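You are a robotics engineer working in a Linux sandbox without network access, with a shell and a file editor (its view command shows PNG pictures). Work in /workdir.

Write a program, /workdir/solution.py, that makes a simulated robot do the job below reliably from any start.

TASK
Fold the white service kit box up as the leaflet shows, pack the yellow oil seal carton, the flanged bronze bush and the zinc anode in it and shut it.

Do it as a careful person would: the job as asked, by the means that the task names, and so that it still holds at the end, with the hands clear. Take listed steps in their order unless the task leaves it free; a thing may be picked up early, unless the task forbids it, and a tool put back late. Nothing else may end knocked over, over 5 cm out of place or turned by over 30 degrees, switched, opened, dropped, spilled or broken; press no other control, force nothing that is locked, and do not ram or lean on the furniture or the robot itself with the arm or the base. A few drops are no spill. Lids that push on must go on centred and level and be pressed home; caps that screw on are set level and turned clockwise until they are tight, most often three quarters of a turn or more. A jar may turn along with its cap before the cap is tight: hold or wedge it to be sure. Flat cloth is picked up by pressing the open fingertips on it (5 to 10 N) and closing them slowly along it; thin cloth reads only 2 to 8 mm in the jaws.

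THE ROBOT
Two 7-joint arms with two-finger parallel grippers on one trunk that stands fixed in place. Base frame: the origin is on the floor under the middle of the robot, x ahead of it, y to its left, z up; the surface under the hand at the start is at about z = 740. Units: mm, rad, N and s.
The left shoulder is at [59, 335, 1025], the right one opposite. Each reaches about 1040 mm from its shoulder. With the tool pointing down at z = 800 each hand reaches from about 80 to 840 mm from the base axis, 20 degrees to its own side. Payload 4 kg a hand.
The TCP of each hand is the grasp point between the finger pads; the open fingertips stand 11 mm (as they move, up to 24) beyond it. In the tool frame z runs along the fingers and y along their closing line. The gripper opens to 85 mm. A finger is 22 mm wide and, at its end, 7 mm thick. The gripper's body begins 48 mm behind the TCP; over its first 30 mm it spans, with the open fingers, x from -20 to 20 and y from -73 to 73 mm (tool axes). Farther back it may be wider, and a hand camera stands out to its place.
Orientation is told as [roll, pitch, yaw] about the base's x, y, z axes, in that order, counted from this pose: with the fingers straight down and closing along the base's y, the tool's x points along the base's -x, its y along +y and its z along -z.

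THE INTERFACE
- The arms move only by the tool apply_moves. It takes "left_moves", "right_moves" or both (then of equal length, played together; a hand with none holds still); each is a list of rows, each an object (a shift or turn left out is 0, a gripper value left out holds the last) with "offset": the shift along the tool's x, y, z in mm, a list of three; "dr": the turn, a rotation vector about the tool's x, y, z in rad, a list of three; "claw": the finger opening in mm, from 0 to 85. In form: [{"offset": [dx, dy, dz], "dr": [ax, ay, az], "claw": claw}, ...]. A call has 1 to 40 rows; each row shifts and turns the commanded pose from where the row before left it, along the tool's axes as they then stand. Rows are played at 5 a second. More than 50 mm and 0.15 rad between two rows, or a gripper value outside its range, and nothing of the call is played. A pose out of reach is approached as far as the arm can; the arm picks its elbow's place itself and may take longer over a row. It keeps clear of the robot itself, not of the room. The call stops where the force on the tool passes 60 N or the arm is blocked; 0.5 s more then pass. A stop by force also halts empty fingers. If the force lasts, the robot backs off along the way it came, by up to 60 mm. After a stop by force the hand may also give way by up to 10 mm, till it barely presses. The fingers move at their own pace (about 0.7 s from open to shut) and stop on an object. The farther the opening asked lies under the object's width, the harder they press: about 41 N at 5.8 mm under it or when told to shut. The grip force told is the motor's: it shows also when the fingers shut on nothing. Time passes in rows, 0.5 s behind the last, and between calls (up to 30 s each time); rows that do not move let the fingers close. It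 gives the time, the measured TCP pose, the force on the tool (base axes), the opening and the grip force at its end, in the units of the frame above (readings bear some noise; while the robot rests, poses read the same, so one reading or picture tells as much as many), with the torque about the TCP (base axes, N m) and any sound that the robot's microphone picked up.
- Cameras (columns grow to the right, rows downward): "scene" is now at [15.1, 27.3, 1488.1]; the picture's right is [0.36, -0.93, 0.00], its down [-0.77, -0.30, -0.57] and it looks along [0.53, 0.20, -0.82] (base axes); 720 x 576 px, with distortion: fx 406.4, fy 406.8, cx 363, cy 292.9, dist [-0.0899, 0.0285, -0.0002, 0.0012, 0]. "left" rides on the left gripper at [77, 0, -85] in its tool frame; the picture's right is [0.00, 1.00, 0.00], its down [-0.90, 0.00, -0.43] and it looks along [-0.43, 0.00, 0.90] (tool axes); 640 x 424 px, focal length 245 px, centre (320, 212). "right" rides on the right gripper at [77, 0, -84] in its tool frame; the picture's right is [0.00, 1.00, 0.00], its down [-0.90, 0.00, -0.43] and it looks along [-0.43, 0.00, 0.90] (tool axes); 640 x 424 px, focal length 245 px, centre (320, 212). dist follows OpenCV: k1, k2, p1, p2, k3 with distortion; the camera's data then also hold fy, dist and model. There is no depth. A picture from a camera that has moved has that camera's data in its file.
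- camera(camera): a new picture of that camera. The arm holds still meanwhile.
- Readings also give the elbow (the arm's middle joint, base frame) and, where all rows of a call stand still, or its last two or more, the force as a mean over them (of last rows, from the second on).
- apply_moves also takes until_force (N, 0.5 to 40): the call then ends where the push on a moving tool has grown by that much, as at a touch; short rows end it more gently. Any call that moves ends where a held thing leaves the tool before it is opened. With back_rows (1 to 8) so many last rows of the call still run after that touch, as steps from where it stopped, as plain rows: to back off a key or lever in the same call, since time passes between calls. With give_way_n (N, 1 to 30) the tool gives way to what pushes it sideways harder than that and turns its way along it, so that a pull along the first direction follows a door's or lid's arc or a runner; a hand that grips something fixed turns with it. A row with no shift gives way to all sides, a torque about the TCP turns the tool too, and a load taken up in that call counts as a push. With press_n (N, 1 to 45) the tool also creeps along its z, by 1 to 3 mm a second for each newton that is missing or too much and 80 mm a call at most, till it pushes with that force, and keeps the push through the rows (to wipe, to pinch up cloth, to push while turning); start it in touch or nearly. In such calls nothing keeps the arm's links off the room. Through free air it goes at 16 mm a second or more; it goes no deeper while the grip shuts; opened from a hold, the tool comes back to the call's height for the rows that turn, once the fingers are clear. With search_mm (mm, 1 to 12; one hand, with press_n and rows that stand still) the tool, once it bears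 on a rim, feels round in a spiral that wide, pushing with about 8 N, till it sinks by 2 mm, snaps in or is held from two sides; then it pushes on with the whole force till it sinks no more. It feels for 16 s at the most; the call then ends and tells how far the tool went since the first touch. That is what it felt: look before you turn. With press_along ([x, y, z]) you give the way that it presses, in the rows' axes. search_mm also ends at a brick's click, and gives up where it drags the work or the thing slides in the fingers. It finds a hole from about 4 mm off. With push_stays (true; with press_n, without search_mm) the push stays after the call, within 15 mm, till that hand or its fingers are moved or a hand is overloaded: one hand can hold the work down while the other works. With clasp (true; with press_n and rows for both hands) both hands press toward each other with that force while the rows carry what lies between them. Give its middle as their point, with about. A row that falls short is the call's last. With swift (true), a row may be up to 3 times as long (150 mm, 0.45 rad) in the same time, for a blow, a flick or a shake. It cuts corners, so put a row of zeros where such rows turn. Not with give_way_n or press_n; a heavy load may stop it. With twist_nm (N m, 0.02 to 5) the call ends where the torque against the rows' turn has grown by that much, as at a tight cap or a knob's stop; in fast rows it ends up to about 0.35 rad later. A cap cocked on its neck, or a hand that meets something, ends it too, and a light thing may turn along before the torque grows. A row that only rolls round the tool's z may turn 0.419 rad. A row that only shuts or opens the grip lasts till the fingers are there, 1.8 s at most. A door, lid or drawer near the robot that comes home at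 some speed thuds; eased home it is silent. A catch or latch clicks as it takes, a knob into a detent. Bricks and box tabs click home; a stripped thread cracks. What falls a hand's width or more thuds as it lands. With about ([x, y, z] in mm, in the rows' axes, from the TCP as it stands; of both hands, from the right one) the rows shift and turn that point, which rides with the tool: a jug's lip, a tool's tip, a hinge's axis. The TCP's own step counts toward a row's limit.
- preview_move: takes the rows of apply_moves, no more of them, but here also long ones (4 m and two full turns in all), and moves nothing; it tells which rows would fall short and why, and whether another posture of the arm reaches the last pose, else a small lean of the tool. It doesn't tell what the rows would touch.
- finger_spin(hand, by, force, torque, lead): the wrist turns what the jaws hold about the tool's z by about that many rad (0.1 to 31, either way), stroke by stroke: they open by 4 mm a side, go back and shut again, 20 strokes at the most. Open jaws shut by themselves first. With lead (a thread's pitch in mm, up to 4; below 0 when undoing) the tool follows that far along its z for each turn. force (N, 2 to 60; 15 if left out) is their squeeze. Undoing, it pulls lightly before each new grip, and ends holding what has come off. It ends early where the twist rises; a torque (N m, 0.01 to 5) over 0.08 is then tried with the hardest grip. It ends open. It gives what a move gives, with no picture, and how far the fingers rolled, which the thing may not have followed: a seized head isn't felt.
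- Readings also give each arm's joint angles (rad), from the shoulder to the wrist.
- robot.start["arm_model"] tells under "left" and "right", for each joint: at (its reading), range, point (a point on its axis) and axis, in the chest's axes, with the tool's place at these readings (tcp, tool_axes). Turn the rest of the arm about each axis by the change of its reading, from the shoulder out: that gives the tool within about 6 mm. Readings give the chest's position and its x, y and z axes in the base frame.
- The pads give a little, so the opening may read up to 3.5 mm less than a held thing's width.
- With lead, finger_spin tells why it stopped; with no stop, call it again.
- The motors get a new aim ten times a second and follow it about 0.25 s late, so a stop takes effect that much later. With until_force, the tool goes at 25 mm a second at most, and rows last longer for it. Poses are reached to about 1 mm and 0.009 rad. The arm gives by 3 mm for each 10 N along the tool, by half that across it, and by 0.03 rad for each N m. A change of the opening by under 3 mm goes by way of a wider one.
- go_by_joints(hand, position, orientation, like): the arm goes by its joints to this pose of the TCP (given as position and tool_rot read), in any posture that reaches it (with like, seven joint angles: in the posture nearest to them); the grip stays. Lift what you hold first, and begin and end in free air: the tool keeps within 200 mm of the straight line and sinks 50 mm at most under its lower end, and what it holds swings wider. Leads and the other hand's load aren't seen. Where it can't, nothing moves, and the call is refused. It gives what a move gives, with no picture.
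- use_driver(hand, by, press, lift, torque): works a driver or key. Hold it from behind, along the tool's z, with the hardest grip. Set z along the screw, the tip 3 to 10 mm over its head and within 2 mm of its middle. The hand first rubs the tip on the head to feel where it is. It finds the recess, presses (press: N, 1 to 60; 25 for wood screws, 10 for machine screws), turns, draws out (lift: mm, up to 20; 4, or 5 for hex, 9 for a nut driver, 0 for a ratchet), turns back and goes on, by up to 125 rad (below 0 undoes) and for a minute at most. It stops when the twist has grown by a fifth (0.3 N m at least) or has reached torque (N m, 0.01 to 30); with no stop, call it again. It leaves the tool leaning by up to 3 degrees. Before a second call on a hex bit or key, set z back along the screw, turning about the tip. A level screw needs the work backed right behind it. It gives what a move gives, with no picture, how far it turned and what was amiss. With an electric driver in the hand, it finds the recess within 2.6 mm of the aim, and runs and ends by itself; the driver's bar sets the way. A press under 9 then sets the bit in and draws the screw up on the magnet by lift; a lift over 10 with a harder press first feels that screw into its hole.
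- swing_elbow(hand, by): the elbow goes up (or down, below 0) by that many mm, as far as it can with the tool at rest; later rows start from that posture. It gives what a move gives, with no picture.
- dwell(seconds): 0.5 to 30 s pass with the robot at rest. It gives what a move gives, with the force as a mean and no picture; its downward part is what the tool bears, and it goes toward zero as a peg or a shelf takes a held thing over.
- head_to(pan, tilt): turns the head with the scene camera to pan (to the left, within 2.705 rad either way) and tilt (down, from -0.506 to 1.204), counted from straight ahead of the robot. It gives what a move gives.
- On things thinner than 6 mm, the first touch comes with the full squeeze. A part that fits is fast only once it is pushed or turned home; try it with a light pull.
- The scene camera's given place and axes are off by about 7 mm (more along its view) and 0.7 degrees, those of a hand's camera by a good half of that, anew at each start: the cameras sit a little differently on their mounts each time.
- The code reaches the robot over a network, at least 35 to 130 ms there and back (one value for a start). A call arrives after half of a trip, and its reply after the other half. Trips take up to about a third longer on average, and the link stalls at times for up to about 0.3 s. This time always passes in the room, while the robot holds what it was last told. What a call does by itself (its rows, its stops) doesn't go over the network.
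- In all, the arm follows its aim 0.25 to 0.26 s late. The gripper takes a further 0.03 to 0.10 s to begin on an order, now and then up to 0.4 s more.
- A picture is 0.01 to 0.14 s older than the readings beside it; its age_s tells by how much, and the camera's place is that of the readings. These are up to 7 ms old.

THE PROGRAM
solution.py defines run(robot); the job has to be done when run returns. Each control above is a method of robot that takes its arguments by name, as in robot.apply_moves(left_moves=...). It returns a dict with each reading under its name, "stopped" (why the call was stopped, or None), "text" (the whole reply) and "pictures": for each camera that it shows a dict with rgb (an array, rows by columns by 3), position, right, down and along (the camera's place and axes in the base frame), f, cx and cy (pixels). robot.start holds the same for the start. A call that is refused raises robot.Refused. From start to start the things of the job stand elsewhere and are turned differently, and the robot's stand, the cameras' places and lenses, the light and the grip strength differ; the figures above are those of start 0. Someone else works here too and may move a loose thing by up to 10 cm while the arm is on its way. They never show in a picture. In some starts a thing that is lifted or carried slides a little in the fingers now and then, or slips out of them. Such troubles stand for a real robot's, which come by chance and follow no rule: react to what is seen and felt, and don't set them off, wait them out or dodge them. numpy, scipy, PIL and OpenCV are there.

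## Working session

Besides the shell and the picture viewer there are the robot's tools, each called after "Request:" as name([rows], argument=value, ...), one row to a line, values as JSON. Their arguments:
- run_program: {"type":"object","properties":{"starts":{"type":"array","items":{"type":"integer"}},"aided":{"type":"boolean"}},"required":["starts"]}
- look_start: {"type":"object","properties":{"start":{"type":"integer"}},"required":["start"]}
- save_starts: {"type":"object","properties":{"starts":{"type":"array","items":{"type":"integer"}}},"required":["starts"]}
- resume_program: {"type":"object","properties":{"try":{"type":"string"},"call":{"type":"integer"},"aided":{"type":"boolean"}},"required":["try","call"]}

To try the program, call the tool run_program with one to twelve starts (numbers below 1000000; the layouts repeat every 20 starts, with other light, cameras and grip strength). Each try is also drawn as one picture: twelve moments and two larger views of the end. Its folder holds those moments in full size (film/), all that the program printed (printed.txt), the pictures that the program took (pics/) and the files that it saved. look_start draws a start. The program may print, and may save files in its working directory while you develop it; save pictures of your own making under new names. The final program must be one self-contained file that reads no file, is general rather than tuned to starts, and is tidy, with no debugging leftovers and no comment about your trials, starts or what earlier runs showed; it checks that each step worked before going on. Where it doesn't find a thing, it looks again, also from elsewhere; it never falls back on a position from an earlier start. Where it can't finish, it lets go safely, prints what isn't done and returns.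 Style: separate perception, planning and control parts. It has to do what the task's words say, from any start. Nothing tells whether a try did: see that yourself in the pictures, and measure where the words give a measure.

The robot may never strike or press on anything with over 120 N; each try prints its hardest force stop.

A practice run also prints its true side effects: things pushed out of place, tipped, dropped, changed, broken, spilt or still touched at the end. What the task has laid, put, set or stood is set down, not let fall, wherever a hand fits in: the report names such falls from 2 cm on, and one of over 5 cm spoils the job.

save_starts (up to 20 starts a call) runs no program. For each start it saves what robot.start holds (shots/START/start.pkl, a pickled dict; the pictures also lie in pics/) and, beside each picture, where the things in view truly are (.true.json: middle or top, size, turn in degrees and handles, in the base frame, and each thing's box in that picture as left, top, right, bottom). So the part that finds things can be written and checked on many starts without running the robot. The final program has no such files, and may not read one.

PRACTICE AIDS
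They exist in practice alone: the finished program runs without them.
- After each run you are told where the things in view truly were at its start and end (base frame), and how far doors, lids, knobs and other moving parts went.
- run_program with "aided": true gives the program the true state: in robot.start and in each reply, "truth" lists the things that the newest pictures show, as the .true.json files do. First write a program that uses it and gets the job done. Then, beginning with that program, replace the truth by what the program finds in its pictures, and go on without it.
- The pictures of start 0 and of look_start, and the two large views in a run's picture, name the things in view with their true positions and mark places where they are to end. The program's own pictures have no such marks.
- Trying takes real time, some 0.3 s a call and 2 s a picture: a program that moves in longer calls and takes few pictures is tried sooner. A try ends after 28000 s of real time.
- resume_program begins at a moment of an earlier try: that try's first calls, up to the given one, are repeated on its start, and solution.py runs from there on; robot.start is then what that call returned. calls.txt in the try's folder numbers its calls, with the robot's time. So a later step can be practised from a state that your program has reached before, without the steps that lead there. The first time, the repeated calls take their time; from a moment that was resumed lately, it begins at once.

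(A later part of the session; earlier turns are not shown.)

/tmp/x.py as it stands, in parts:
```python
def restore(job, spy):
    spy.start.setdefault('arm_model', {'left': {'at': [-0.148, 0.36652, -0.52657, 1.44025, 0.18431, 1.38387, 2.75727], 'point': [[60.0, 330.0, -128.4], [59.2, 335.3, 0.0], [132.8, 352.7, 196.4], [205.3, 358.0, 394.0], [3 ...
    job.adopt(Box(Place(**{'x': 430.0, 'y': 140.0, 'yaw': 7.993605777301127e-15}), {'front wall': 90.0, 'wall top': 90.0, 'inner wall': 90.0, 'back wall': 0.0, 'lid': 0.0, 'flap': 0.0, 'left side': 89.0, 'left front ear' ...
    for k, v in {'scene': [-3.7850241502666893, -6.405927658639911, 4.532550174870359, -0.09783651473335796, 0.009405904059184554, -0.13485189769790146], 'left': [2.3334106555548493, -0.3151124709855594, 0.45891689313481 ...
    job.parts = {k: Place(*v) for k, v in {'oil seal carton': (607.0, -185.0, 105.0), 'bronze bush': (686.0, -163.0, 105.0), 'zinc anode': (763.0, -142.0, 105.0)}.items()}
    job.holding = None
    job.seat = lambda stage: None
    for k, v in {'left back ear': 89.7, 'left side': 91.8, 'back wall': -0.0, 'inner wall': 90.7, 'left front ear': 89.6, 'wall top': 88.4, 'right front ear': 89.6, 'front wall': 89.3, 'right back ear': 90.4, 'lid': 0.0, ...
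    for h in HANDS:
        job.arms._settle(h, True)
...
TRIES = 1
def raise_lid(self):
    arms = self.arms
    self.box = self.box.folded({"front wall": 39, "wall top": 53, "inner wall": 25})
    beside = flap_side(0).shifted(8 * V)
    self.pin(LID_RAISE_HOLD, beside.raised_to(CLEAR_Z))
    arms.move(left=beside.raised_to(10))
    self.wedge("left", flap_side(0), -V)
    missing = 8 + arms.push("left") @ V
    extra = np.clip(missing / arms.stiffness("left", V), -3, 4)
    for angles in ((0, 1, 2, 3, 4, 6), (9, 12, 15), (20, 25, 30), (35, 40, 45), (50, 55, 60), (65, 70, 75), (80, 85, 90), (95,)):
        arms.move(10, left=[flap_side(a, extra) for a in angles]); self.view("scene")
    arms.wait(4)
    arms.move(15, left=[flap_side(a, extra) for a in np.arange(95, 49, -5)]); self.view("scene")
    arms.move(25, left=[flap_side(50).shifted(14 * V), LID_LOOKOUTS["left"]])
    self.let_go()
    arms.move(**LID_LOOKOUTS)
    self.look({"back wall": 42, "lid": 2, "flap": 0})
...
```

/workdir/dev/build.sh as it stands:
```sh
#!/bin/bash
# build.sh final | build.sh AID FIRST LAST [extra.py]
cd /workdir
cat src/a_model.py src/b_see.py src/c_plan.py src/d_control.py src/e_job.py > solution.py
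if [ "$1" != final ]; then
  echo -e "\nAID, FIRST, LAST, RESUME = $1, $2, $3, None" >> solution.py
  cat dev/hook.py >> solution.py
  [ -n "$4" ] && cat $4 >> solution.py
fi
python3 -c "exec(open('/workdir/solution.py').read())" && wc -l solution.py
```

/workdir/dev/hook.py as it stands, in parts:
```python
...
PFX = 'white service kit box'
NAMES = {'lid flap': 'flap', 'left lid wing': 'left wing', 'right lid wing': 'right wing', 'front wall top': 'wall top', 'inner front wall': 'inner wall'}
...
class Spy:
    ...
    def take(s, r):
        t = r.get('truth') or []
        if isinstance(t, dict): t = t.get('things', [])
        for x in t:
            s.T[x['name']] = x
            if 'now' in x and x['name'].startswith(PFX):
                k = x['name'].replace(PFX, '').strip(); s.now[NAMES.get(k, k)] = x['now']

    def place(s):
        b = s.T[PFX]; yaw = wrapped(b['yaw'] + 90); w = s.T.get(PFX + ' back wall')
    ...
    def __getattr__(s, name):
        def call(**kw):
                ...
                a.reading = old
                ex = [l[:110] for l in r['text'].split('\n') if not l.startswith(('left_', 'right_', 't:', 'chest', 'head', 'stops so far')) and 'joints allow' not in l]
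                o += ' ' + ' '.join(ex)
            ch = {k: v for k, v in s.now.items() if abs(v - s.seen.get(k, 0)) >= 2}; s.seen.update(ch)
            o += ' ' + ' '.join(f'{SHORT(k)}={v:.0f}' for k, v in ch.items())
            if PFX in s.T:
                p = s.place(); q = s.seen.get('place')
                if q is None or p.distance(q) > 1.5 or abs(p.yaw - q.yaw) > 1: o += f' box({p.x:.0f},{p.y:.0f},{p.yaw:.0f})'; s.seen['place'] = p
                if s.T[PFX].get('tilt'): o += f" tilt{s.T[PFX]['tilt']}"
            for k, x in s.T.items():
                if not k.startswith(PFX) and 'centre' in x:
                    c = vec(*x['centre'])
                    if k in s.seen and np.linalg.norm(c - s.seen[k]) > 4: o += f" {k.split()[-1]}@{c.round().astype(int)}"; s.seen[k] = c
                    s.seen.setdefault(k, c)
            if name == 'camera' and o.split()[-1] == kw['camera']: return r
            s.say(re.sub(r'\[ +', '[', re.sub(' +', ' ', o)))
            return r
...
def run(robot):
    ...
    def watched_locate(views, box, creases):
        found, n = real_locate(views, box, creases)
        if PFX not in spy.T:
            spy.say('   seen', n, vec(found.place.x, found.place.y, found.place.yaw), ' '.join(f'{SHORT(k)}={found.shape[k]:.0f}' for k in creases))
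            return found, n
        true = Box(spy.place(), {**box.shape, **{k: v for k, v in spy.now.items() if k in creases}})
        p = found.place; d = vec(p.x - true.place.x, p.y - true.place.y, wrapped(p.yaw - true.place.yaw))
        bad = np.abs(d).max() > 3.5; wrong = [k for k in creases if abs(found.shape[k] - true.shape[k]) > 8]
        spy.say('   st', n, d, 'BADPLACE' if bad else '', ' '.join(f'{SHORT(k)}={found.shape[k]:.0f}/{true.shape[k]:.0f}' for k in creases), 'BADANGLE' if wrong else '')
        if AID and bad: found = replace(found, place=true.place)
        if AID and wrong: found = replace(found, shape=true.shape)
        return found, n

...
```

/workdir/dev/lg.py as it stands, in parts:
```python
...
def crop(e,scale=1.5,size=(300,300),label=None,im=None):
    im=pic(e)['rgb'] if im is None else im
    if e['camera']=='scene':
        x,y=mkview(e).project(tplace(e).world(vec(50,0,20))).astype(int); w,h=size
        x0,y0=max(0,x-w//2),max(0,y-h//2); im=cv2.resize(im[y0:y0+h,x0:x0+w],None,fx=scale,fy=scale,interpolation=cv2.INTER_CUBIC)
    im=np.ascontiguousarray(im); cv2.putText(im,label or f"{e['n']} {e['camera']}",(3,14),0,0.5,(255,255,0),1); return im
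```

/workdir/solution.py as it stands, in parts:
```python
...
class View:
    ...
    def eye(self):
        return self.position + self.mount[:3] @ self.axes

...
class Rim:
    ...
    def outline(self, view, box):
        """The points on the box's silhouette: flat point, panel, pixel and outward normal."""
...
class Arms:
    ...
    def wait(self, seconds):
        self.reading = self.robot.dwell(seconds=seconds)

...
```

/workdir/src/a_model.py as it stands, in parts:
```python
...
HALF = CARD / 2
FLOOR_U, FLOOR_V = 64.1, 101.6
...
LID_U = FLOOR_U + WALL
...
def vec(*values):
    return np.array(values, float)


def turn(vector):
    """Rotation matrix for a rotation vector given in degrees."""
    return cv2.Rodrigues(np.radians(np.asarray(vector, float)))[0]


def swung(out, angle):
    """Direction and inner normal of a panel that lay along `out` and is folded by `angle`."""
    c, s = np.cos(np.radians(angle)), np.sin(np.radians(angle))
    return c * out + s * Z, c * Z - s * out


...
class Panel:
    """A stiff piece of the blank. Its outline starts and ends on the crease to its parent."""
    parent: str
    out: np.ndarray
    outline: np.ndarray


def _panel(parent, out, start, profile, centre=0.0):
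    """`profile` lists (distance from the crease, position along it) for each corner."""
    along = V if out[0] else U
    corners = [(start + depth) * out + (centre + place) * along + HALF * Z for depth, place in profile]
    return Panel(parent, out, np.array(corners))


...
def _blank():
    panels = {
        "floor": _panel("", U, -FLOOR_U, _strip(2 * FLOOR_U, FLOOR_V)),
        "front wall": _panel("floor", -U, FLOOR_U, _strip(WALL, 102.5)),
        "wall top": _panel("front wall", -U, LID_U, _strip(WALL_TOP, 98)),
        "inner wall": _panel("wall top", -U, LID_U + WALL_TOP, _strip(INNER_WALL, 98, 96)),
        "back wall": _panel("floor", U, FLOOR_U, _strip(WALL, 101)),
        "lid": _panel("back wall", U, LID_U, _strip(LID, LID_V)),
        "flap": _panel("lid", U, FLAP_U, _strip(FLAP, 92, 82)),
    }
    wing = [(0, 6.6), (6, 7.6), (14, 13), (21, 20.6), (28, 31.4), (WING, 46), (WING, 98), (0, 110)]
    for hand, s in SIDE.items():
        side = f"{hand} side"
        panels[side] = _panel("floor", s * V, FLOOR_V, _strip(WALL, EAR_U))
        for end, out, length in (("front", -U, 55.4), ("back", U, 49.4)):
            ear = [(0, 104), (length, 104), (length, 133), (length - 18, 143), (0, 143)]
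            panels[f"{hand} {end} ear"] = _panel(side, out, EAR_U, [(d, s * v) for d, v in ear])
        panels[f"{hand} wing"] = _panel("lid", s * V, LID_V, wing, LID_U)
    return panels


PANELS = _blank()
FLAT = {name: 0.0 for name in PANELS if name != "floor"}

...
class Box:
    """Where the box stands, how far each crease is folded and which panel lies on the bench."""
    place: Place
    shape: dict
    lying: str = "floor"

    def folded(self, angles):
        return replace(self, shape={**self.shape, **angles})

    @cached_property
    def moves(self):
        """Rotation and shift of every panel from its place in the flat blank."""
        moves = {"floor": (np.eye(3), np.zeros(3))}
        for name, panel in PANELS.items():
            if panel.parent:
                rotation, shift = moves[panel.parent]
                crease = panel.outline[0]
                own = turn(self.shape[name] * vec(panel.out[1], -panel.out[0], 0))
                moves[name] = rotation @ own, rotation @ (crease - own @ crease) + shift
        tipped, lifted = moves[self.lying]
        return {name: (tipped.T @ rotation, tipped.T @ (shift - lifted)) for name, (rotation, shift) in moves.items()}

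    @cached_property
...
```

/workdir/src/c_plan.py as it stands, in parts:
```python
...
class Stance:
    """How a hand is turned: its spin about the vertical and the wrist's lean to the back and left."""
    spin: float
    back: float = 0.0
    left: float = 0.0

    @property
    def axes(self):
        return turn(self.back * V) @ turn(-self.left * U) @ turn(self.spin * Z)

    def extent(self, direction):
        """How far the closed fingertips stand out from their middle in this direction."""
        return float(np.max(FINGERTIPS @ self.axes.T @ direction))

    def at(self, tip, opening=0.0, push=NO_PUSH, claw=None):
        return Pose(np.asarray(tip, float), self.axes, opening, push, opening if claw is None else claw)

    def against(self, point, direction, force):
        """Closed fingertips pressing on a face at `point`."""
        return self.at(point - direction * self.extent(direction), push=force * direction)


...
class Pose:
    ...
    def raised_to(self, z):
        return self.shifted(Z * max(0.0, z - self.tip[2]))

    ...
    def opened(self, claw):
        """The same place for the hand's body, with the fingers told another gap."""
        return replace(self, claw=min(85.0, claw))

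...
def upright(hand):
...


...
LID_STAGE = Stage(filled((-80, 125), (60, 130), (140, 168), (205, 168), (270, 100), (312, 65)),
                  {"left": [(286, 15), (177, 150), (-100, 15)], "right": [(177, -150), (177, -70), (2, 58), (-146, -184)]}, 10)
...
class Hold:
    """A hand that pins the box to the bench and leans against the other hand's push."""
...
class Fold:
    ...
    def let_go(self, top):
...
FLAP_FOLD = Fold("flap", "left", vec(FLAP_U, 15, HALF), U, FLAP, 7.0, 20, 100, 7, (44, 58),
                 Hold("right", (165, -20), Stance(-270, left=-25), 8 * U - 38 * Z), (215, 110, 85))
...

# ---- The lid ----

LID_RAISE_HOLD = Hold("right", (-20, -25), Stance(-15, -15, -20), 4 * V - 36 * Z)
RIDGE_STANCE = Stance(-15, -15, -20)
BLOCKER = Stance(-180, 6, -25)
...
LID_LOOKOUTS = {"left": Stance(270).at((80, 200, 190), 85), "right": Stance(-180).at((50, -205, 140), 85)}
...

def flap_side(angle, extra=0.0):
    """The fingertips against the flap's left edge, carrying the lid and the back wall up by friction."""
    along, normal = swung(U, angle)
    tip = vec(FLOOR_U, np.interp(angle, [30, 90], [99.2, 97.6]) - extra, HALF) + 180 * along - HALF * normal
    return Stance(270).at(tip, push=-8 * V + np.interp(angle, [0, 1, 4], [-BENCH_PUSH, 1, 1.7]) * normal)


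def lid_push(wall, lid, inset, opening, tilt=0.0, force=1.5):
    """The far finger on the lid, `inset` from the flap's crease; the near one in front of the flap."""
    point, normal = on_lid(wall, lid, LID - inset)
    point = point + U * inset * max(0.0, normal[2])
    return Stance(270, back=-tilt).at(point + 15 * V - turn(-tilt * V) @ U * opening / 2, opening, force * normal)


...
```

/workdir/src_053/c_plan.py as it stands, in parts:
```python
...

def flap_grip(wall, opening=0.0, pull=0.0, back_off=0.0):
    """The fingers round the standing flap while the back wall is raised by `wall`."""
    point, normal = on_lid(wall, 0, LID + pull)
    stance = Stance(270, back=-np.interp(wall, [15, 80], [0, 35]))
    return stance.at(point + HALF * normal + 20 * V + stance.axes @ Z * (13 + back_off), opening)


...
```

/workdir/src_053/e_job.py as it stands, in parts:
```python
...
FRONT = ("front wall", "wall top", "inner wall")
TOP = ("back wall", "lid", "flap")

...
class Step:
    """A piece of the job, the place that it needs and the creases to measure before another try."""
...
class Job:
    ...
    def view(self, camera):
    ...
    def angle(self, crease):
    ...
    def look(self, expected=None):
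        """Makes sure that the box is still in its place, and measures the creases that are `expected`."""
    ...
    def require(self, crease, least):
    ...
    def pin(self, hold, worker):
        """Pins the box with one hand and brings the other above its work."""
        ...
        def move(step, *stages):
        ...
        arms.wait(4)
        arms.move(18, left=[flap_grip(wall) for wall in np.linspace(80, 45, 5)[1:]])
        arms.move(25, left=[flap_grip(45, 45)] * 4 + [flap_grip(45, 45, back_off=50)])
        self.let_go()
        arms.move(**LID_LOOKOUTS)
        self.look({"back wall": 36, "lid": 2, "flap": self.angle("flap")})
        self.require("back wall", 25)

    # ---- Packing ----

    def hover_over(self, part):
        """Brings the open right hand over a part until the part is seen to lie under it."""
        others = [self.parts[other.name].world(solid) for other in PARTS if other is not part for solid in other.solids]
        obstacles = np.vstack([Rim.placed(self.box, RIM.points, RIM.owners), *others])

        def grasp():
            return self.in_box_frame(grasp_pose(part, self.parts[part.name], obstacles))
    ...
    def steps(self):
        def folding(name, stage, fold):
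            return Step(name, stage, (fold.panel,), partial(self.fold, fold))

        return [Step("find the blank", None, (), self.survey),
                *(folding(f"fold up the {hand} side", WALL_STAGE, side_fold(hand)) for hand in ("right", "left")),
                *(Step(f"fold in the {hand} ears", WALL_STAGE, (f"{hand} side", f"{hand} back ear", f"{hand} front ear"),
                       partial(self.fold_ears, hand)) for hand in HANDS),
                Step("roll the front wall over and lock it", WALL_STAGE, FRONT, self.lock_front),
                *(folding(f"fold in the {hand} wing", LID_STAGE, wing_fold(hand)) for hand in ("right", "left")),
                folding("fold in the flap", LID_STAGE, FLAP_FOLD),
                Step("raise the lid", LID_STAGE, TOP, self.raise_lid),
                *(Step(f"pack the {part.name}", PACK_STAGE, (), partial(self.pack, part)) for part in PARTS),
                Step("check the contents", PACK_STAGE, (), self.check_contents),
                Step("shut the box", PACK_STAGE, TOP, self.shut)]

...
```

Request:
resume_program(try="058_start14", call=201, aided=true)

```text
start 14: the program ran to its end; ended at 435 s after 39 calls; force stops 0; side effects: none; picture: runs/061_start14/film.png
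truly, at the start (base frame, mm): white service kit box middle [596.0, 137.0, 741.0], turned -25.0 degrees; yellow oil seal carton middle [607.0, -185.0, 753.0], turned 105.0 degrees; white service kit box inside top [597.0, 139.0, 743.0], turned -25.0 degrees; flanged bronze bush middle [686.0, -163.0, 755.0], turned 105.0 degrees; zinc anode middle [763.0, -142.0, 753.0], turned 105.0 degrees; white service kit box left side middle [485.0, 190.0, 741.0], turned to 0.0 degrees (shut 90.0, open 0.0); white service kit box left back ear middle [521.0, 267.0, 741.0], turned to 0.0 degrees (shut 90.0, open 0.0); white service kit box left front ear middle [447.0, 110.0, 741.0], turned to -0.0 degrees (shut 90.0, open 0.0); white service kit box back wall middle [633.0, 215.0, 741.0], turned to -0.0 degrees (shut 90.0, open 0.0); white service kit box front wall middle [559.0, 59.0, 741.0], turned to -0.0 degrees (shut 90.0, open 0.0); white service kit box wall top middle [549.0, 37.0, 741.0], turned to -0.0 degrees (shut 90.0, open 0.0); white service kit box left lid wing middle [566.0, 338.0, 741.0], turned to 0.0 degrees (shut 90.0, open 0.0); white service kit box inner wall middle [538.0, 15.0, 741.0], turned to 0.0 degrees (shut 90.0, open 0.0); blue picking tray middle [686.0, -163.0, 745.0], turned 105.0 degrees; white service kit box lid middle [667.0, 287.0, 741.0], turned to -0.0 degrees (shut 90.0, open 0.0); white service kit box right side middle [707.0, 84.0, 741.0], turned to 0.0 degrees (shut 90.0, open 0.0)
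truly, at the end (base frame, mm): white service kit box middle [430.0, 140.0, 742.0], turned -92.0 degrees; yellow oil seal carton middle [607.0, -185.0, 753.0], turned 105.0 degrees; white service kit box inside top [432.0, 140.0, 743.0], turned -92.0 degrees; flanged bronze bush middle [686.0, -163.0, 755.0], turned 105.0 degrees; white service kit box right side middle [427.0, 39.0, 763.0], turned to 89.3 degrees (shut 90.0, open 0.0); white service kit box right back ear middle [488.0, 61.0, 763.0], turned to 90.3 degrees (shut 90.0, open 0.0); white service kit box right lid wing middle [595.0, 22.0, 742.0], turned to 0.0 degrees (shut 90.0, open 0.0); white service kit box right front ear middle [366.0, 67.0, 763.0], turned to 88.9 degrees (shut 90.0, open 0.0); white service kit box left side middle [433.0, 242.0, 763.0], turned to 89.7 degrees (shut 90.0, open 0.0); white service kit box left back ear middle [493.0, 215.0, 763.0], turned to 89.6 degrees (shut 90.0, open 0.0); white service kit box left lid wing middle [602.0, 248.0, 742.0], turned to 0.1 degrees (shut 90.0, open 0.0); white service kit box back wall middle [516.0, 138.0, 742.0], turned to -0.0 degrees (shut 90.0, open 0.0); white service kit box left front ear middle [371.0, 217.0, 763.0], turned to 89.0 degrees (shut 90.0, open 0.0); white service kit box inner wall middle [343.0, 143.0, 794.0], turned to 25.2 degrees (shut 90.0, open 0.0); white service kit box lid middle [596.0, 135.0, 742.0], turned to 0.1 degrees (shut 90.0, open 0.0); blue picking tray middle [686.0, -163.0, 745.0], turned 105.0 degrees
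truly, parts that move: white service kit box left side turns from 90 (shut) to 0 (open) degrees: 0 at the start, 0 to 89.8 on the way, 89.7 at the end; white service kit box left back ear turns from 90 (shut) to 0 (open) degrees: 0 at the start, 0 to 89.7 on the way, 89.6 at the end; white service kit box left front ear turns from 90 (shut) to 0 (open) degrees: -0 at the start, -0 to 89.1 on the way, 89 at the end; white service kit box back wall turns from 90 (shut) to 0 (open) degrees: -0 at the start, -0 to 9.9 on the way, -0 at the end; white service kit box front wall turns from 90 (shut) to 0 (open) degrees: -0 at the start, -0 to 39.5 on the way, 39.5 at the end; white service kit box wall top turns from 90 (shut) to 0 (open) degrees: -0 at the start, -0 to 53.1 on the way, 53.1 at the end; white service kit box left lid wing turns from 90 (shut) to 0 (open) degrees: 0 at the start, 0 to 0.2 on the way, 0.1 at the end; white service kit box inner wall turns from 90 (shut) to 0 (open) degrees: 0 at the start, 0 to 25.3 on the way, 25.2 at the end
The box is folded, packed and shut.
39 calls BW=-0 lid=0 flap=-0
```

```bash
cd /workdir; cut -c1-230 $(ls -d runs/*|tail -1)/trace.txt
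```

```text
== raise the lid
1 383s travel:1435 |l [39 214 129] e[-1 -1 -1] P[0 0 0] w0 |r [40 -214 133] e[0 1 3] P[1 1 1] w0 RS=90 LS=90 RFE=89 LFE=89 RBE=90 LBE=90 IW=25 WT=53 FW=39 box(430,140,0)
2 385s travel:1436 |l [245 106 70] e[1 -1 -2] P[0 1 0] w0 |r [-21 -25 76] e[-1 0 4] P[-1 1 0] w0 
   st 217 [ 0.6  1.9 -0.2]   
6 389s bear_down:1448 |r [-20 -26 12] e[0 -1 -3] P[0 0 0] w0 
7 390s bear_down:1450 |r [-20 -26 4] e[4 5 19] P[0 1 -34] w0 
8 391s bear_down:1450 |r [-20 -26 4] e[5 3 20] P[-1 3 -35] w0 
   st 200 [ 0.5  2.2 -0.3]   
12 394s raise_lid:1985 |l [244 109 8] e[0 1 -2] P[0 -1 0] w0 
13 396s wedge:1540 |l [243 96 0] e[1 4 2] P[-1 -5 -3] w0 
14 398s raise_lid:1990 |l [243 93 20] e[0 3 -1] P[-1 -4 0] w0 BW=4 lid=3
16 400s raise_lid:1990 |l [238 92 48] e[0 2 0] P[-1 -3 0] w0 BW=10 lid=8
18 402s raise_lid:1990 |l [220 89 92] e[0 -1 1] P[0 0 1] w0 BW=0 lid=0 box(430,140,-2)
20 405s raise_lid:1990 |l [191 91 129] e[0 1 0] P[0 0 0] w0 
22 407s raise_lid:1990 |l [154 88 156] e[0 -1 -1] P[0 -1 0] w0 
24 410s raise_lid:1990 |l [111 89 175] e[1 -1 0] P[0 0 0] w0 
26 412s raise_lid:1990 |l [64 90 183] e[-1 0 2] P[0 0 0] w0 
28 414s raise_lid:1990 |l [49 90 181] e[1 0 1] P[0 0 0] w0 
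30 419s raise_lid:1991 |l [49 90 181] e[1 0 0] P[0 -1 0] w0 |r [-20 -24 4] e[5 5 20] P[0 1 -34] w0 
31 423s raise_lid:1992 |l [179 93 138] e[-1 1 -1] P[1 0 0] w0 
33 426s raise_lid:1993 |l [81 197 189] e[1 -3 -1] P[0 -1 1] w85 
34 428s let_go:1458 |r [-19 -26 16] e[1 -2 -3] P[0 -1 0] w0 
35 429s let_go:1458 |r [-21 -25 72] e[-1 -1 0] P[0 0 0] w0 
36 434s raise_lid:1995 |l [81 203 190] e[1 3 0] P[0 0 0] w85 |r [50 -204 141] e[0 1 1] P[0 0 0] w85 
   st 402 [0.4 1.6 0.1]  BW=-2/-0 lid=3/0 flap=-2/-0 
!! The box is folded, packed and shut.
```

```bash
cd /workdir; python3 - <<'EOF'
def sub(path, old, new):
    s = open(path).read()
    assert s.count(old) == 1, (path, old, s.count(old))
    open(path, 'w').write(s.replace(old, new))

a = 'src/a_model.py'
sub(a, '''    """Where the box stands, how far each crease is folded and which panel lies on the bench."""
    place: Place
    shape: dict
    lying: str = "floor"
''', '''    """Where the box stands and how far each panel is folded from its parent."""
    place: Place
    shape: dict
''')
sub(a, '''        moves = {"floor": (np.eye(3), np.zeros(3))}
        for name, panel in PANELS.items():
            if panel.parent:
                rotation, shift = moves[panel.parent]
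                crease = panel.outline[0]
                own = turn(self.shape[name] * vec(panel.out[1], -panel.out[0], 0))
                moves[name] = rotation @ own, rotation @ (crease - own @ crease) + shift
        tipped, lifted = moves[self.lying]
        return {name: (tipped.T @ rotation, tipped.T @ (shift - lifted)) for name, (rotation, shift) in moves.items()}
''', '''        moves = {}
        for name, panel in PANELS.items():
            rotation, shift = moves.get(panel.parent, (np.eye(3), np.zeros(3)))
            crease = panel.outline[0]
            own = turn(self.shape[name] * vec(panel.out[1], -panel.out[0], 0))
            moves[name] = rotation @ own, rotation @ (crease - own @ crease) + shift
        return moves
''')
sub(a, '''"floor": _panel("", U, -FLOOR_U''', '''"floor": _panel("bench", -U, -FLOOR_U''')
sub(a, '''"back wall": _panel("floor", U''', '''"back wall": _panel("bench", U''')
sub(a, '''FLAT = {name: 0.0 for name in PANELS if name != "floor"}''', '''FLAT = dict.fromkeys(PANELS, 0.0)''')
sub(a, '''    """A stiff piece of the blank. Its outline starts and ends on the crease to its parent."""''',
 '''    """A stiff piece of the blank. Its outline starts and ends on the crease to its parent.
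    The box can rock on the crease between floor and back wall, so both count from the bench."""''')

c = 'src/c_plan.py'
sub(c, '''    @property
    def panel(self):
        return "lid" if self.spot[0] > LID_U else "floor"

''', '')
s = open(c).read()
old = open('src_053/c_plan.py').read()
i, j = s.index('def flap_side('), s.index('def lid_push(')
s = s[:i] + old[old.index('def flap_grip('):old.index('def lid_push(')] + s[j:]
s = s.replace('''LID_RAISE_HOLD = Hold("right", (-20, -25), Stance(-15, -15, -20), 4 * V - 36 * Z)
''', '')
s = s.replace('''# ---- The lid ----
''', '''# ---- The back wall ----

BACK_WALL_HOLD = Hold("left", (83, 10), Stance(180, 36, 8), -5 * U - 36 * Z)
TRAY_LOOKOUT = upright("right").at((20, -215, 160))


def tray_push(angle, force=10.0, gap=0.0):
    """The fingertips against the front wall, tipping the tray up by `angle` against the back wall."""
    along, normal = swung(-U, angle)
    point = vec(FLOOR_U, -15, HALF) + (2 * FLOOR_U + HALF + gap) * along + 24 * normal
    return upright("right").at(point - 11 * U, push=-force * along)


# ---- The lid ----
''')
open(c, 'w').write(s)

e = 'src/e_job.py'
s = open(e).read()
i, j = s.index('    def raise_lid(self):'), s.index('    # ---- Packing ----')
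s = s[:i] + '''    def fold_back_wall(self):
        """Folds the tray up against the back wall, which lies pinned to the bench with the lid."""
        arms, start = self.arms, self.angle("floor")
        if start + self.angle("back wall") > 30:
            return
        beside = tray_push(start, 0, 12)
        self.pin(BACK_WALL_HOLD, beside.raised_to(self.box.height + 26))
        arms.move(right=beside)
        arms.move(10, right=[tray_push(start, 0)] + [tray_push(angle) for angle in np.linspace(start, 87, 18)])
        self.view("scene")
        arms.wait(4)
        arms.move(15, right=[tray_push(angle, 5) for angle in np.linspace(87, 52, 6)])
        self.view("scene")
        arms.move(right=[tray_push(52, 0, 15), tray_push(52, 0, 15).raised_to(160), TRAY_LOOKOUT])
        self.look({"floor": 44})
        self.require("floor", 30)

    def stand_on_floor(self):
        """Takes the standing flap between the fingers and rocks the box forward onto its floor."""
        arms, crease = self.arms, self.angle("floor") + self.angle("back wall")
        if self.angle("floor") < 10:
            return
        self.pin(FLAP_FOLD.hold, flap_grip(0, 45, 7, 60))
        arms.move(25, left=[flap_grip(0, 45, 7), flap_grip(0, 30, 3), flap_grip(0, 15)] + [flap_grip(0)] * 4)
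        self.let_go()
        arms.move(right=LID_LOOKOUTS["right"].opened(0))
        arms.move(12, left=[flap_grip(wall) for wall in np.linspace(0, crease + 2, 8)])
        self.view("scene")
        arms.move(25, left=[flap_grip(crease + 2, 45)] * 4 + [flap_grip(crease + 2, 45, back_off=50)])
        arms.move(**LID_LOOKOUTS)
        self.box = self.box.folded({"floor": 0})
        self.look({"back wall": crease, "lid": 0, "flap": self.angle("flap")})
        self.require("back wall", 25)

''' + s[j:]
s = s.replace('''                *(folding(f"fold in the {hand} wing"''', '''                Step("fold up the back wall", LID_STAGE, ROCKING, self.fold_back_wall),
                *(folding(f"fold in the {hand} wing"''')
s = s.replace('Step("raise the lid", LID_STAGE, TOP, self.raise_lid)', 'Step("stand the box on its floor", LID_STAGE, ROCKING, self.stand_on_floor)')
s = s.replace('TOP = ("back wall", "lid", "flap")', 'ROCKING = ("floor", "back wall")\nTOP = ("back wall", "lid", "flap")')
open(e, 'w').write(s)

h = 'dev/hook.py'
sub(h, "s.now[NAMES.get(k, k)] = x['now']\n", "s.now[NAMES.get(k, k)] = x['now']\n        if any(x['name'] == PFX for x in t): s.now['floor'] = s.T[PFX].get('tilt', 0)\n")
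sub(h, "**{k: v for k, v in spy.now.items() if k in creases}})", "**{k: v - (k == 'back wall') * spy.now.get('floor', 0) for k, v in spy.now.items() if k in creases}})")
sub(h, "                if s.T[PFX].get('tilt'): o += f\" tilt{s.T[PFX]['tilt']}\"\n", "")
EOF
sed -i "s/{'front wall': 90.0, 'wall top': 90.0, 'inner wall': 90.0,/{'floor': 0.0, 'front wall': 39.0, 'wall top': 53.0, 'inner wall': 25.0,/" dev/res.py
cat > dev/x7.py <<'EOF'
TRIES = 1
Job.withdraw = lambda self: None
EOF
cat dev/res.py dev/x7.py > /tmp/x.py; dev/build.sh False 6 11 /tmp/x.py; grep -n "def restore" -A3 solution.py | cut -c1-100
```

```text
2006 solution.py
1994:def restore(job, spy):
1995-    spy.start.setdefault('arm_model', {'left': {'at': [-0.148, 0.36652, -0.52657, 1.44025, 0.18
1996-    job.adopt(Box(Place(**{'x': 430.0, 'y': 140.0, 'yaw': 7.993605777301127e-15}), {'floor': 0.
1997-    for k, v in {'scene': [-3.7850241502666893, -6.405927658639911, 4.532550174870359, -0.09783
```

Request:
resume_program(try="058_start14", call=201, aided=true)

```text
start 14: the program ran to its end; ended at 409 s after 21 calls; force stops 0; side effects: kit box back is still touched; picture: runs/062_start14/film.png
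truly, at the start (base frame, mm): white service kit box middle [596.0, 137.0, 741.0], turned -25.0 degrees; yellow oil seal carton middle [607.0, -185.0, 753.0], turned 105.0 degrees; white service kit box inside top [597.0, 139.0, 743.0], turned -25.0 degrees; flanged bronze bush middle [686.0, -163.0, 755.0], turned 105.0 degrees; zinc anode middle [763.0, -142.0, 753.0], turned 105.0 degrees; white service kit box left side middle [485.0, 190.0, 741.0], turned to 0.0 degrees (shut 90.0, open 0.0); white service kit box left back ear middle [521.0, 267.0, 741.0], turned to 0.0 degrees (shut 90.0, open 0.0); white service kit box left front ear middle [447.0, 110.0, 741.0], turned to -0.0 degrees (shut 90.0, open 0.0); white service kit box back wall middle [633.0, 215.0, 741.0], turned to -0.0 degrees (shut 90.0, open 0.0); white service kit box front wall middle [559.0, 59.0, 741.0], turned to -0.0 degrees (shut 90.0, open 0.0); white service kit box wall top middle [549.0, 37.0, 741.0], turned to -0.0 degrees (shut 90.0, open 0.0); white service kit box left lid wing middle [566.0, 338.0, 741.0], turned to 0.0 degrees (shut 90.0, open 0.0); white service kit box inner wall middle [538.0, 15.0, 741.0], turned to 0.0 degrees (shut 90.0, open 0.0); blue picking tray middle [686.0, -163.0, 745.0], turned 105.0 degrees; white service kit box lid middle [667.0, 287.0, 741.0], turned to -0.0 degrees (shut 90.0, open 0.0); white service kit box right side middle [707.0, 84.0, 741.0], turned to 0.0 degrees (shut 90.0, open 0.0)
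truly, at the end (base frame, mm): white service kit box middle [430.0, 140.0, 741.0], turned -90.0 degrees; yellow oil seal carton middle [607.0, -185.0, 753.0], turned 105.0 degrees; white service kit box inside top [431.0, 140.0, 743.0], turned -90.0 degrees; white service kit box back wall middle [515.0, 140.0, 741.0], turned to -0.0 degrees (shut 90.0, open 0.0); white service kit box left back ear middle [491.0, 217.0, 763.0], turned to 89.6 degrees (shut 90.0, open 0.0); white service kit box lid middle [596.0, 140.0, 742.0], turned to 0.8 degrees (shut 90.0, open 0.0); white service kit box right back ear middle [490.0, 62.0, 763.0], turned to 90.3 degrees (shut 90.0, open 0.0); white service kit box left lid wing middle [599.0, 253.0, 742.0], turned to 0.1 degrees (shut 90.0, open 0.0); white service kit box left side middle [430.0, 242.0, 763.0], turned to 89.2 degrees (shut 90.0, open 0.0); white service kit box right lid wing middle [598.0, 27.0, 742.0], turned to 0.0 degrees (shut 90.0, open 0.0); white service kit box lid flap middle [672.0, 140.0, 743.0], turned to -0.0 degrees (shut 90.0, open 0.0); white service kit box right side middle [429.0, 38.0, 763.0], turned to 88.7 degrees (shut 90.0, open 0.0); white service kit box left front ear middle [369.0, 215.0, 763.0], turned to 89.8 degrees (shut 90.0, open 0.0); white service kit box right front ear middle [368.0, 65.0, 764.0], turned to 89.2 degrees (shut 90.0, open 0.0); white service kit box front wall middle [344.0, 140.0, 747.0], turned to 13.4 degrees (shut 90.0, open 0.0); white service kit box inner wall middle [324.0, 140.0, 779.0], turned to 26.0 degrees (shut 90.0, open 0.0)
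truly, parts that move: white service kit box left side turns from 90 (shut) to 0 (open) degrees: 0 at the start, 0 to 89.8 on the way, 89.2 at the end; white service kit box left back ear turns from 90 (shut) to 0 (open) degrees: 0 at the start, 0 to 89.7 on the way, 89.6 at the end; white service kit box left front ear turns from 90 (shut) to 0 (open) degrees: -0 at the start, -0 to 89.8 on the way, 89.8 at the end; white service kit box back wall turns from 90 (shut) to 0 (open) degrees: -0 at the start, -0.1 to -0 on the way, -0 at the end; white service kit box front wall turns from 90 (shut) to 0 (open) degrees: -0 at the start, -14 to 39.3 on the way, 13.4 at the end; white service kit box wall top turns from 90 (shut) to 0 (open) degrees: -0 at the start, -0 to 102.1 on the way, 102.1 at the end; white service kit box left lid wing turns from 90 (shut) to 0 (open) degrees: 0 at the start, 0 to 0.1 on the way, 0.1 at the end; white service kit box inner wall turns from 90 (shut) to 0 (open) degrees: 0 at the start, 0 to 49.7 on the way, 26 at the end
Try 1 to fold up the back wall: the floor stands at only -1 degrees.
Not done: fold up the back wall; fold in the right wing; fold in the left wing; fold in the flap; stand the box on its floor.
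21 calls BW=-0 lid=1 flap=-0
```

```bash
cd /workdir; cut -c1-230 $(ls -d runs/*|tail -1)/trace.txt
```

```text
== fold up the back wall
1 379s travel:1443 |l [84 10 75] e[1 0 3] P[0 0 0] w0 |r [-88 -15 100] e[0 0 0] P[1 1 1] w0 RS=90 LS=90 RFE=89 LFE=89 RBE=90 LBE=90 IW=25 WT=53 FW=39 box(430,140,0)
   st 196 [ 0.2  0.5 -0.1]   
5 383s bear_down:1455 |l [84 10 20] e[1 0 2] P[0 1 0] w0 
6 384s bear_down:1457 |l [83 10 8] e[4 -2 18] P[1 -2 -34] w0 
7 385s bear_down:1457 |l [83 10 8] e[8 -3 20] P[-3 -1 -39] w0 
8 386s bear_down:1457 |l [83 10 8] e[8 -3 19] P[-6 -2 -38] w0 
   st 185 [ 0.4  0.5 -0.2]   
12 389s fold_back_wall:1696 |r [-87 -15 26] e[2 0 1] P[-1 3 -4] w0 IW=50 WT=102 FW=-14
13 397s fold_back_wall:1697 |r [69 -20 127] e[-1 -3 2] P[0 0 1] w0 FW=13
15 402s fold_back_wall:1699 |l [82 10 8] e[8 -3 19] P[-5 -1 -38] w0 |r [69 -20 127] e[0 -1 1] P[1 0 0] w0 
16 406s fold_back_wall:1700 |r [-6 -15 117] e[0 1 2] P[0 0 0] w0 IW=26
18 408s fold_back_wall:1702 |r [20 -216 160] e[0 -1 0] P[0 0 0] w0 
   st 263 [-0.3  0.2 -0.1]  floor=-1/0 
!! Try 1 to fold up the back wall: the floor stands at only -1 degrees.
!! Not done: fold up the back wall; fold in the right wing; fold in the left wing; fold in the flap; stand the box on its floor.
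```

```bash
cd /workdir; cat > dev/x7.py <<'EOF'
_attempt = Job.attempt
def attempt(self, step):
    global TRIES
    if step.stage is LID_STAGE: Job.withdraw = lambda self: (_ for _ in ()).throw(RuntimeError("stop"))
    return _attempt(self, step)
Job.attempt = attempt
EOF
dev/build.sh False 0 11 dev/x7.py; cat dev/mkres.py
```

```text
1998 solution.py
"""mkres.py RUN CALL [HOLD] -> dev/res.py : state needed to resume"""
import sys; exec(open('/workdir/dev/lg.py').read())
run, n = sys.argv[1], int(sys.argv[2]); hold = sys.argv[3] if len(sys.argv) > 3 else 'None'
L = load(run); off = int(sys.argv[4]) if len(sys.argv) > 4 else 0
e = [x for x in L if x['n'] <= n - off][-1]; nx = next((x for x in L if x['n'] > n - off), e)
am = pickle.load(open(sorted(glob.glob('/workdir/shots/*/start.pkl'))[0], 'rb'))['arm_model']
am = {h: {k: np.asarray(v).tolist() for k, v in am[h].items() if k in ('point', 'axis', 'at', 'tcp')} for h in HANDS}
parts = {p.name: next(((x['centre'][0], x['centre'][1], x['yaw']) for k, x in e['T'].items() if k.endswith(p.name)), (0, 0, 0)) for p in PARTS}
pl = {k: float(v) for k, v in nx['box'][0].items() if k in ('x', 'y', 'yaw')}
open('/workdir/dev/res.py', 'w').write(f'''
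def restore(job, spy):
    spy.start.setdefault('arm_model', {am})
    job.adopt(Box(Place(**{pl}), { {k: float(v) for k, v in nx['box'][1].items()} }))
    for k, v in { {k: v.tolist() for k, v in e['mounts'].items()} }.items(): job.mounts[k][:] = v
    job.parts = {{k: Place(*v) for k, v in {parts}.items()}}
    job.holding = {hold}
    job.seat = lambda stage: None
    for k, v in { {k: float(v) for k, v in e['now'].items()} }.items(): spy.now.setdefault(k, v)
    for h in HANDS:
        job.arms._settle(h, True)
RESUME = restore
''')
print(e['n'], e['call'], e['where'])
```

Request:
run_program(starts=[14], aided=true)

```text
start 14: the program ran to its end; ended at 581 s after 316 calls; force stops 0; side effects: none; picture: runs/063_start14/film.png
truly, at the start (base frame, mm): white service kit box middle [596.0, 137.0, 741.0], turned -25.0 degrees; yellow oil seal carton middle [607.0, -185.0, 753.0], turned 105.0 degrees; white service kit box inside top [597.0, 139.0, 743.0], turned -25.0 degrees; flanged bronze bush middle [686.0, -163.0, 755.0], turned 105.0 degrees; zinc anode middle [763.0, -142.0, 753.0], turned 105.0 degrees; white service kit box left side middle [485.0, 190.0, 741.0], turned to 0.0 degrees (shut 90.0, open 0.0); white service kit box left back ear middle [521.0, 267.0, 741.0], turned to 0.0 degrees (shut 90.0, open 0.0); white service kit box left front ear middle [447.0, 110.0, 741.0], turned to -0.0 degrees (shut 90.0, open 0.0); white service kit box back wall middle [633.0, 215.0, 741.0], turned to -0.0 degrees (shut 90.0, open 0.0); white service kit box front wall middle [559.0, 59.0, 741.0], turned to -0.0 degrees (shut 90.0, open 0.0); white service kit box wall top middle [549.0, 37.0, 741.0], turned to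 -0.0 degrees (shut 90.0, open 0.0); white service kit box left lid wing middle [566.0, 338.0, 741.0], turned to 0.0 degrees (shut 90.0, open 0.0); white service kit box inner wall middle [538.0, 15.0, 741.0], turned to 0.0 degrees (shut 90.0, open 0.0); blue picking tray middle [686.0, -163.0, 745.0], turned 105.0 degrees; white service kit box lid middle [667.0, 287.0, 741.0], turned to -0.0 degrees (shut 90.0, open 0.0); white service kit box right side middle [707.0, 84.0, 741.0], turned to 0.0 degrees (shut 90.0, open 0.0)
truly, at the end (base frame, mm): white service kit box middle [455.0, 140.0, 741.0], turned -90.0 degrees; yellow oil seal carton middle [607.0, -185.0, 753.0], turned 105.0 degrees; white service kit box inside top [457.0, 140.0, 743.0], turned -90.0 degrees; flanged bronze bush middle [686.0, -163.0, 755.0], turned 105.0 degrees; zinc anode middle [763.0, -142.0, 753.0], turned 105.0 degrees; white service kit box right lid wing middle [585.0, 45.0, 824.0], turned to 99.1 degrees (shut 90.0, open 0.0); white service kit box left lid wing middle [586.0, 234.0, 824.0], turned to 98.1 degrees (shut 90.0, open 0.0); white service kit box right side middle [454.0, 39.0, 763.0], turned to 91.6 degrees (shut 90.0, open 0.0); white service kit box right back ear middle [516.0, 63.0, 762.0], turned to 89.2 degrees (shut 90.0, open 0.0); white service kit box left back ear middle [516.0, 216.0, 762.0], turned to 89.4 degrees (shut 90.0, open 0.0); white service kit box left side middle [455.0, 241.0, 763.0], turned to 91.6 degrees (shut 90.0, open 0.0); white service kit box lid flap middle [633.0, 139.0, 867.0], turned to 61.6 degrees (shut 90.0, open 0.0); white service kit box lid middle [594.0, 139.0, 811.0], turned to -0.0 degrees (shut 90.0, open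 0.0); white service kit box back wall middle [535.0, 140.0, 756.0], turned to 42.8 degrees (shut 90.0, open 0.0); white service kit box wall top middle [394.0, 140.0, 785.0], turned to 89.0 degrees (shut 90.0, open 0.0); blue picking tray middle [686.0, -163.0, 745.0], turned 105.0 degrees
truly, parts that move: white service kit box left side turns from 90 (shut) to 0 (open) degrees: 0 at the start, 0 to 154.7 on the way, 91.6 at the end; white service kit box left back ear turns from 90 (shut) to 0 (open) degrees: 0 at the start, -58.8 to 160.8 on the way, 89.4 at the end; white service kit box left front ear turns from 90 (shut) to 0 (open) degrees: -0 at the start, -58.8 to 157.7 on the way, 89.6 at the end; white service kit box back wall turns from 90 (shut) to 0 (open) degrees: -0 at the start, -0 to 85.6 on the way, 42.8 at the end; white service kit box front wall turns from 90 (shut) to 0 (open) degrees: -0 at the start, -0 to 90.6 on the way, 89.3 at the end; white service kit box wall top turns from 90 (shut) to 0 (open) degrees: -0 at the start, -0.2 to 98.6 on the way, 89 at the end; white service kit box left lid wing turns from 90 (shut) to 0 (open) degrees: 0 at the start, 0 to 166.5 on the way, 98.1 at the end; white service kit box inner wall turns from 90 (shut) to 0 (open) degrees: 0 at the start, 0 to 108.8 on the way, 90.1 at the end
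The box is folded, packed and shut.
316 calls BW=43 lid=-0 flap=62
```

```bash
cd /workdir; sed -n '/== fold up the back wall/,$p' $(ls -d runs/*|tail -1)/trace.txt | cut -c1-200
```

```text
== fold up the back wall
199 379s travel:1443 |l [83 10 74] e[0 0 2] P[1 0 -1] w0 |r [-88 -15 71] e[1 0 -1] P[-1 1 0] w0 
   st 265 [-1.1  1.1 -0.6]   
203 382s bear_down:1455 |l [85 10 20] e[2 0 2] P[0 0 0] w0 
204 384s bear_down:1457 |l [83 10 8] e[5 -1 19] P[0 -2 -33] w0 
205 385s bear_down:1457 |l [83 10 8] e[8 -2 21] P[-4 -1 -39] w0 
   st 241 [-0.9  0.8 -0.5]   
209 388s fold_back_wall:1696 |r [-89 -17 27] e[-1 -2 1] P[-1 0 0] w0 
210 396s fold_back_wall:1697 |r [69 -15 132] e[0 2 7] P[0 -1 -6] w0 BW=86 floor=86
212 401s fold_back_wall:1699 |l [82 10 8] e[8 -2 21] P[-3 0 -39] w0 |r [69 -15 132] e[0 2 7] P[1 -1 -5] w0 
213 404s fold_back_wall:1700 |r [-6 -15 119] e[0 1 4] P[0 0 -3] w0 BW=52 floor=52
215 407s fold_back_wall:1702 |r [22 -213 161] e[2 2 1] P[0 0 -1] w0 BW=42 floor=42
   st 339 [ 0.3  0.6 -0.5]  floor=41/42 
== fold in the right wing
219 412s let_go:1465 |l [81 9 19] e[-1 -1 -4] P[0 0 -1] w0 
220 413s let_go:1465 |l [83 12 72] e[1 2 0] P[0 -1 1] w0 
221 415s travel:1443 |l [171 44 73] e[-1 -1 1] P[-1 1 1] w0 |r [174 -143 73] e[-3 4 1] P[0 0 0] w0 
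   st 485 [ 1.   1.1 -0.5]   
225 418s bear_down:1455 |l [172 44 12] e[0 0 0] P[0 0 -1] w0 
226 420s bear_down:1457 |l [172 44 2] e[8 -2 22] P[2 -1 -32] w0 
227 420s bear_down:1457 |l [172 44 2] e[11 0 25] P[-2 -3 -34] w0 
   st 444 [ 0.8  0.6 -0.4]   
231 424s lift_edge:1552 |r [181 -151 11] e[4 -4 -1] P[0 1 0] w0 
232 427s wedge:1547 |r [176 -137 0] e[2 -12 1] P[-2 14 -3] w0 
233 432s lift_edge:1556 |r [173 -103 31] e[-2 -1 -1] P[0 0 0] w0 
234 434s lift_edge:1557 |r [176 -152 72] e[-1 -2 0] P[0 0 0] w0 
   st 454 [ 0.4  0.7 -0.4]  RW=0/0 
238 438s lift_edge:1552 |r [178 -149 11] e[1 -2 -1] P[0 0 0] w0 
239 440s wedge:1547 |r [176 -137 0] e[3 -12 1] P[0 17 -4] w0 
240 445s lift_edge:1556 |r [176 -105 35] e[1 0 4] P[-1 3 -5] w0 RW=85
241 447s lift_edge:1557 |r [177 -149 75] e[0 1 3] P[0 1 0] w0 RW=41
   st 437 [ 0.4  0.9 -0.4]  RW=42/41 
245 452s fold:1571 |r [176 -146 12] e[-1 2 -1] P[-1 0 0] w0 
246 456s fold:1572 |r [176 -78 8] e[1 2 4] P[-2 0 -4] w0 RW=166
247 463s fold:1573 |l [172 44 2] e[10 0 25] P[-2 -4 -33] w0 |r [176 -78 7] e[1 3 3] P[0 -1 -2] w0 RW=168
248 465s fold:1574 |r [177 -149 72] e[0 1 0] P[0 1 1] w0 RW=99
   st 473 [ 0.3  0.7 -0.4]  RW=99/99 
== fold in the left wing
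252 470s let_go:1465 |l [172 41 17] e[0 -3 0] P[0 1 0] w0 
253 471s let_go:1465 |l [174 44 72] e[1 0 0] P[1 1 1] w0 
254 472s travel:1443 |l [177 148 70] e[0 1 -2] P[1 0 0] w0 |r [173 -44 74] e[1 1 2] P[1 0 -1] w0 
   st 513 [ 0.7  1.4 -0.4]   
258 475s bear_down:1455 |r [174 -45 12] e[2 0 0] P[1 -1 0] w0 
259 476s bear_down:1457 |r [171 -44 2] e[7 6 29] P[0 0 -30] w0 
260 477s bear_down:1457 |r [171 -44 2] e[9 4 30] P[0 2 -35] w0 
   st 430 [ 0.2  1.4 -0.5]   
264 480s lift_edge:1552 |l [175 147 14] e[-2 0 2] P[0 1 0] w0 
265 483s wedge:1547 |l [176 136 0] e[0 12 2] P[2 -13 -3] w0 
266 488s lift_edge:1556 |l [177 104 35] e[1 3 4] P[1 -4 -4] w0 LW=82
267 490s lift_edge:1557 |l [176 151 72] e[-1 1 0] P[-1 0 0] w0 LW=39
   st 430 [ 0.2  2.1 -0.5]  LW=40/39 
271 495s fold:1571 |l [178 150 13] e[1 3 1] P[-1 1 0] w0 
272 500s fold:1572 |l [178 78 8] e[3 -2 3] P[-1 1 -4] w0 LW=165
273 506s fold:1573 |l [177 78 7] e[2 -2 2] P[-1 0 -2] w0 |r [172 -44 2] e[9 4 30] P[0 3 -36] w0 
274 509s fold:1574 |l [178 150 72] e[1 0 0] P[1 -1 0] w0 LW=98
   st 455 [ 0.2  1.2 -0.5]  LW=98/98 
== fold in the flap
278 514s let_go:1465 |r [171 -45 15] e[-1 -2 -2] P[0 0 1] w0 
279 514s let_go:1465 |r [173 -42 71] e[1 1 -1] P[-1 0 1] w0 
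280 518s travel:1443 |l [282 14 73] e[1 -1 1] P[0 0 1] w0 |r [165 -20 72] e[0 0 0] P[0 0 0] w0 
   st 428 [ 0.7  1.4 -0.5]   
284 520s bear_down:1455 |r [165 -22 17] e[0 -2 2] P[-1 0 0] w0 
285 522s bear_down:1457 |r [164 -20 7] e[7 5 31] P[1 3 -32] w0 
286 523s bear_down:1457 |r [164 -20 7] e[3 9 31] P[5 -1 -34] w0 
287 524s bear_down:1457 |r [164 -20 7] e[2 9 31] P[7 1 -35] w0 
   st 381 [ 0.6  1.3 -0.5]   
291 527s lift_edge:1552 |l [279 15 14] e[-1 0 2] P[0 1 0] w0 
292 530s wedge:1547 |l [271 15 0] e[12 2 9] P[-14 0 -5] w0 
293 534s lift_edge:1556 |l [236 15 36] e[5 1 7] P[-4 0 -10] w0 flap=90
294 537s lift_edge:1557 |l [213 109 83] e[-2 0 -2] P[0 0 0] w0 flap=43
   st 375 [-0.3  1.6 -0.2]  flap=42/43 
298 543s fold:1571 |l [275 16 14] e[0 1 0] P[1 0 1] w0 
299 548s fold:1572 |l [231 13 24] e[3 -2 0] P[-5 0 -1] w0 flap=105
300 554s fold:1573 |l [231 13 24] e[2 -2 0] P[-4 1 -2] w0 |r [165 -20 7] e[1 9 31] P[6 1 -36] w0 
301 557s fold:1574 |l [215 107 85] e[0 -3 0] P[-1 -1 0] w0 flap=61
   st 365 [-0.3  1.6 -0.2]  flap=60/61 
== stand the box on its floor
305 564s pin:1448 |l [232 19 72] e[0 -1 -2] P[-1 0 0] w45 
306 567s stand_on_floor:1712 |l [225 19 14] e[1 -1 -1] P[-2 2 -2] w3 flap=90
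307 568s let_go:1465 |r [164 -19 21] e[-1 1 -1] P[0 0 0] w0 
308 569s let_go:1465 |r [164 -20 72] e[-1 0 0] P[-1 1 -1] w0 
309 572s stand_on_floor:1714 |r [49 -205 126] e[-1 0 -1] P[1 0 0] w0 
310 576s stand_on_floor:1715 |l [179 19 124] e[0 -1 0] P[0 -1 0] w2 floor=0 flap=62
312 578s stand_on_floor:1717 |l [166 21 172] e[1 1 0] P[0 0 0] w45 
313 580s stand_on_floor:1718 |l [78 199 188] e[-2 -1 -2] P[0 0 0] w85 |r [49 -204 141] e[-1 1 2] P[0 0 0] w85 
   st 465 [-0.3  1.6 -0.3]  BW=44/43 lid=-2/-0 flap=62/62 
!! The box is folded, packed and shut.
```

```bash
cd /workdir; ls runs/063_start14/pics | grep scene.png | tail -22 | tr '\n' ' '; python3 - <<'EOF'
from PIL import Image
import glob
fs = [f'/workdir/runs/063_start14/pics/{n}_scene.png' for n in (206,211,216,249,302,311)]
import os
print([os.path.exists(f) for f in fs])
W = Image.new('RGB', (1500, 800))
for i,f in enumerate(fs):
    if os.path.exists(f): W.paste(Image.open(f).crop((160,110,610,470)).resize((500,400)), (500*(i%3), 400*(i//3)))
W.save('/workdir/pics/o.png')
EOF
```

```text
213_scene.png 222_scene.png 226_scene.png 232_scene.png 237_scene.png 240_scene.png 242_scene.png 248_scene.png 254_scene.png 261_scene.png 268_scene.png 275_scene.png 281_scene.png 287_scene.png 294_scene.png 301_scene.png 307_scene.png 314_scene.png 321_scene.png 328_scene.png 337_scene.png 340_scene.png [False, False, False, False, False, False]
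```

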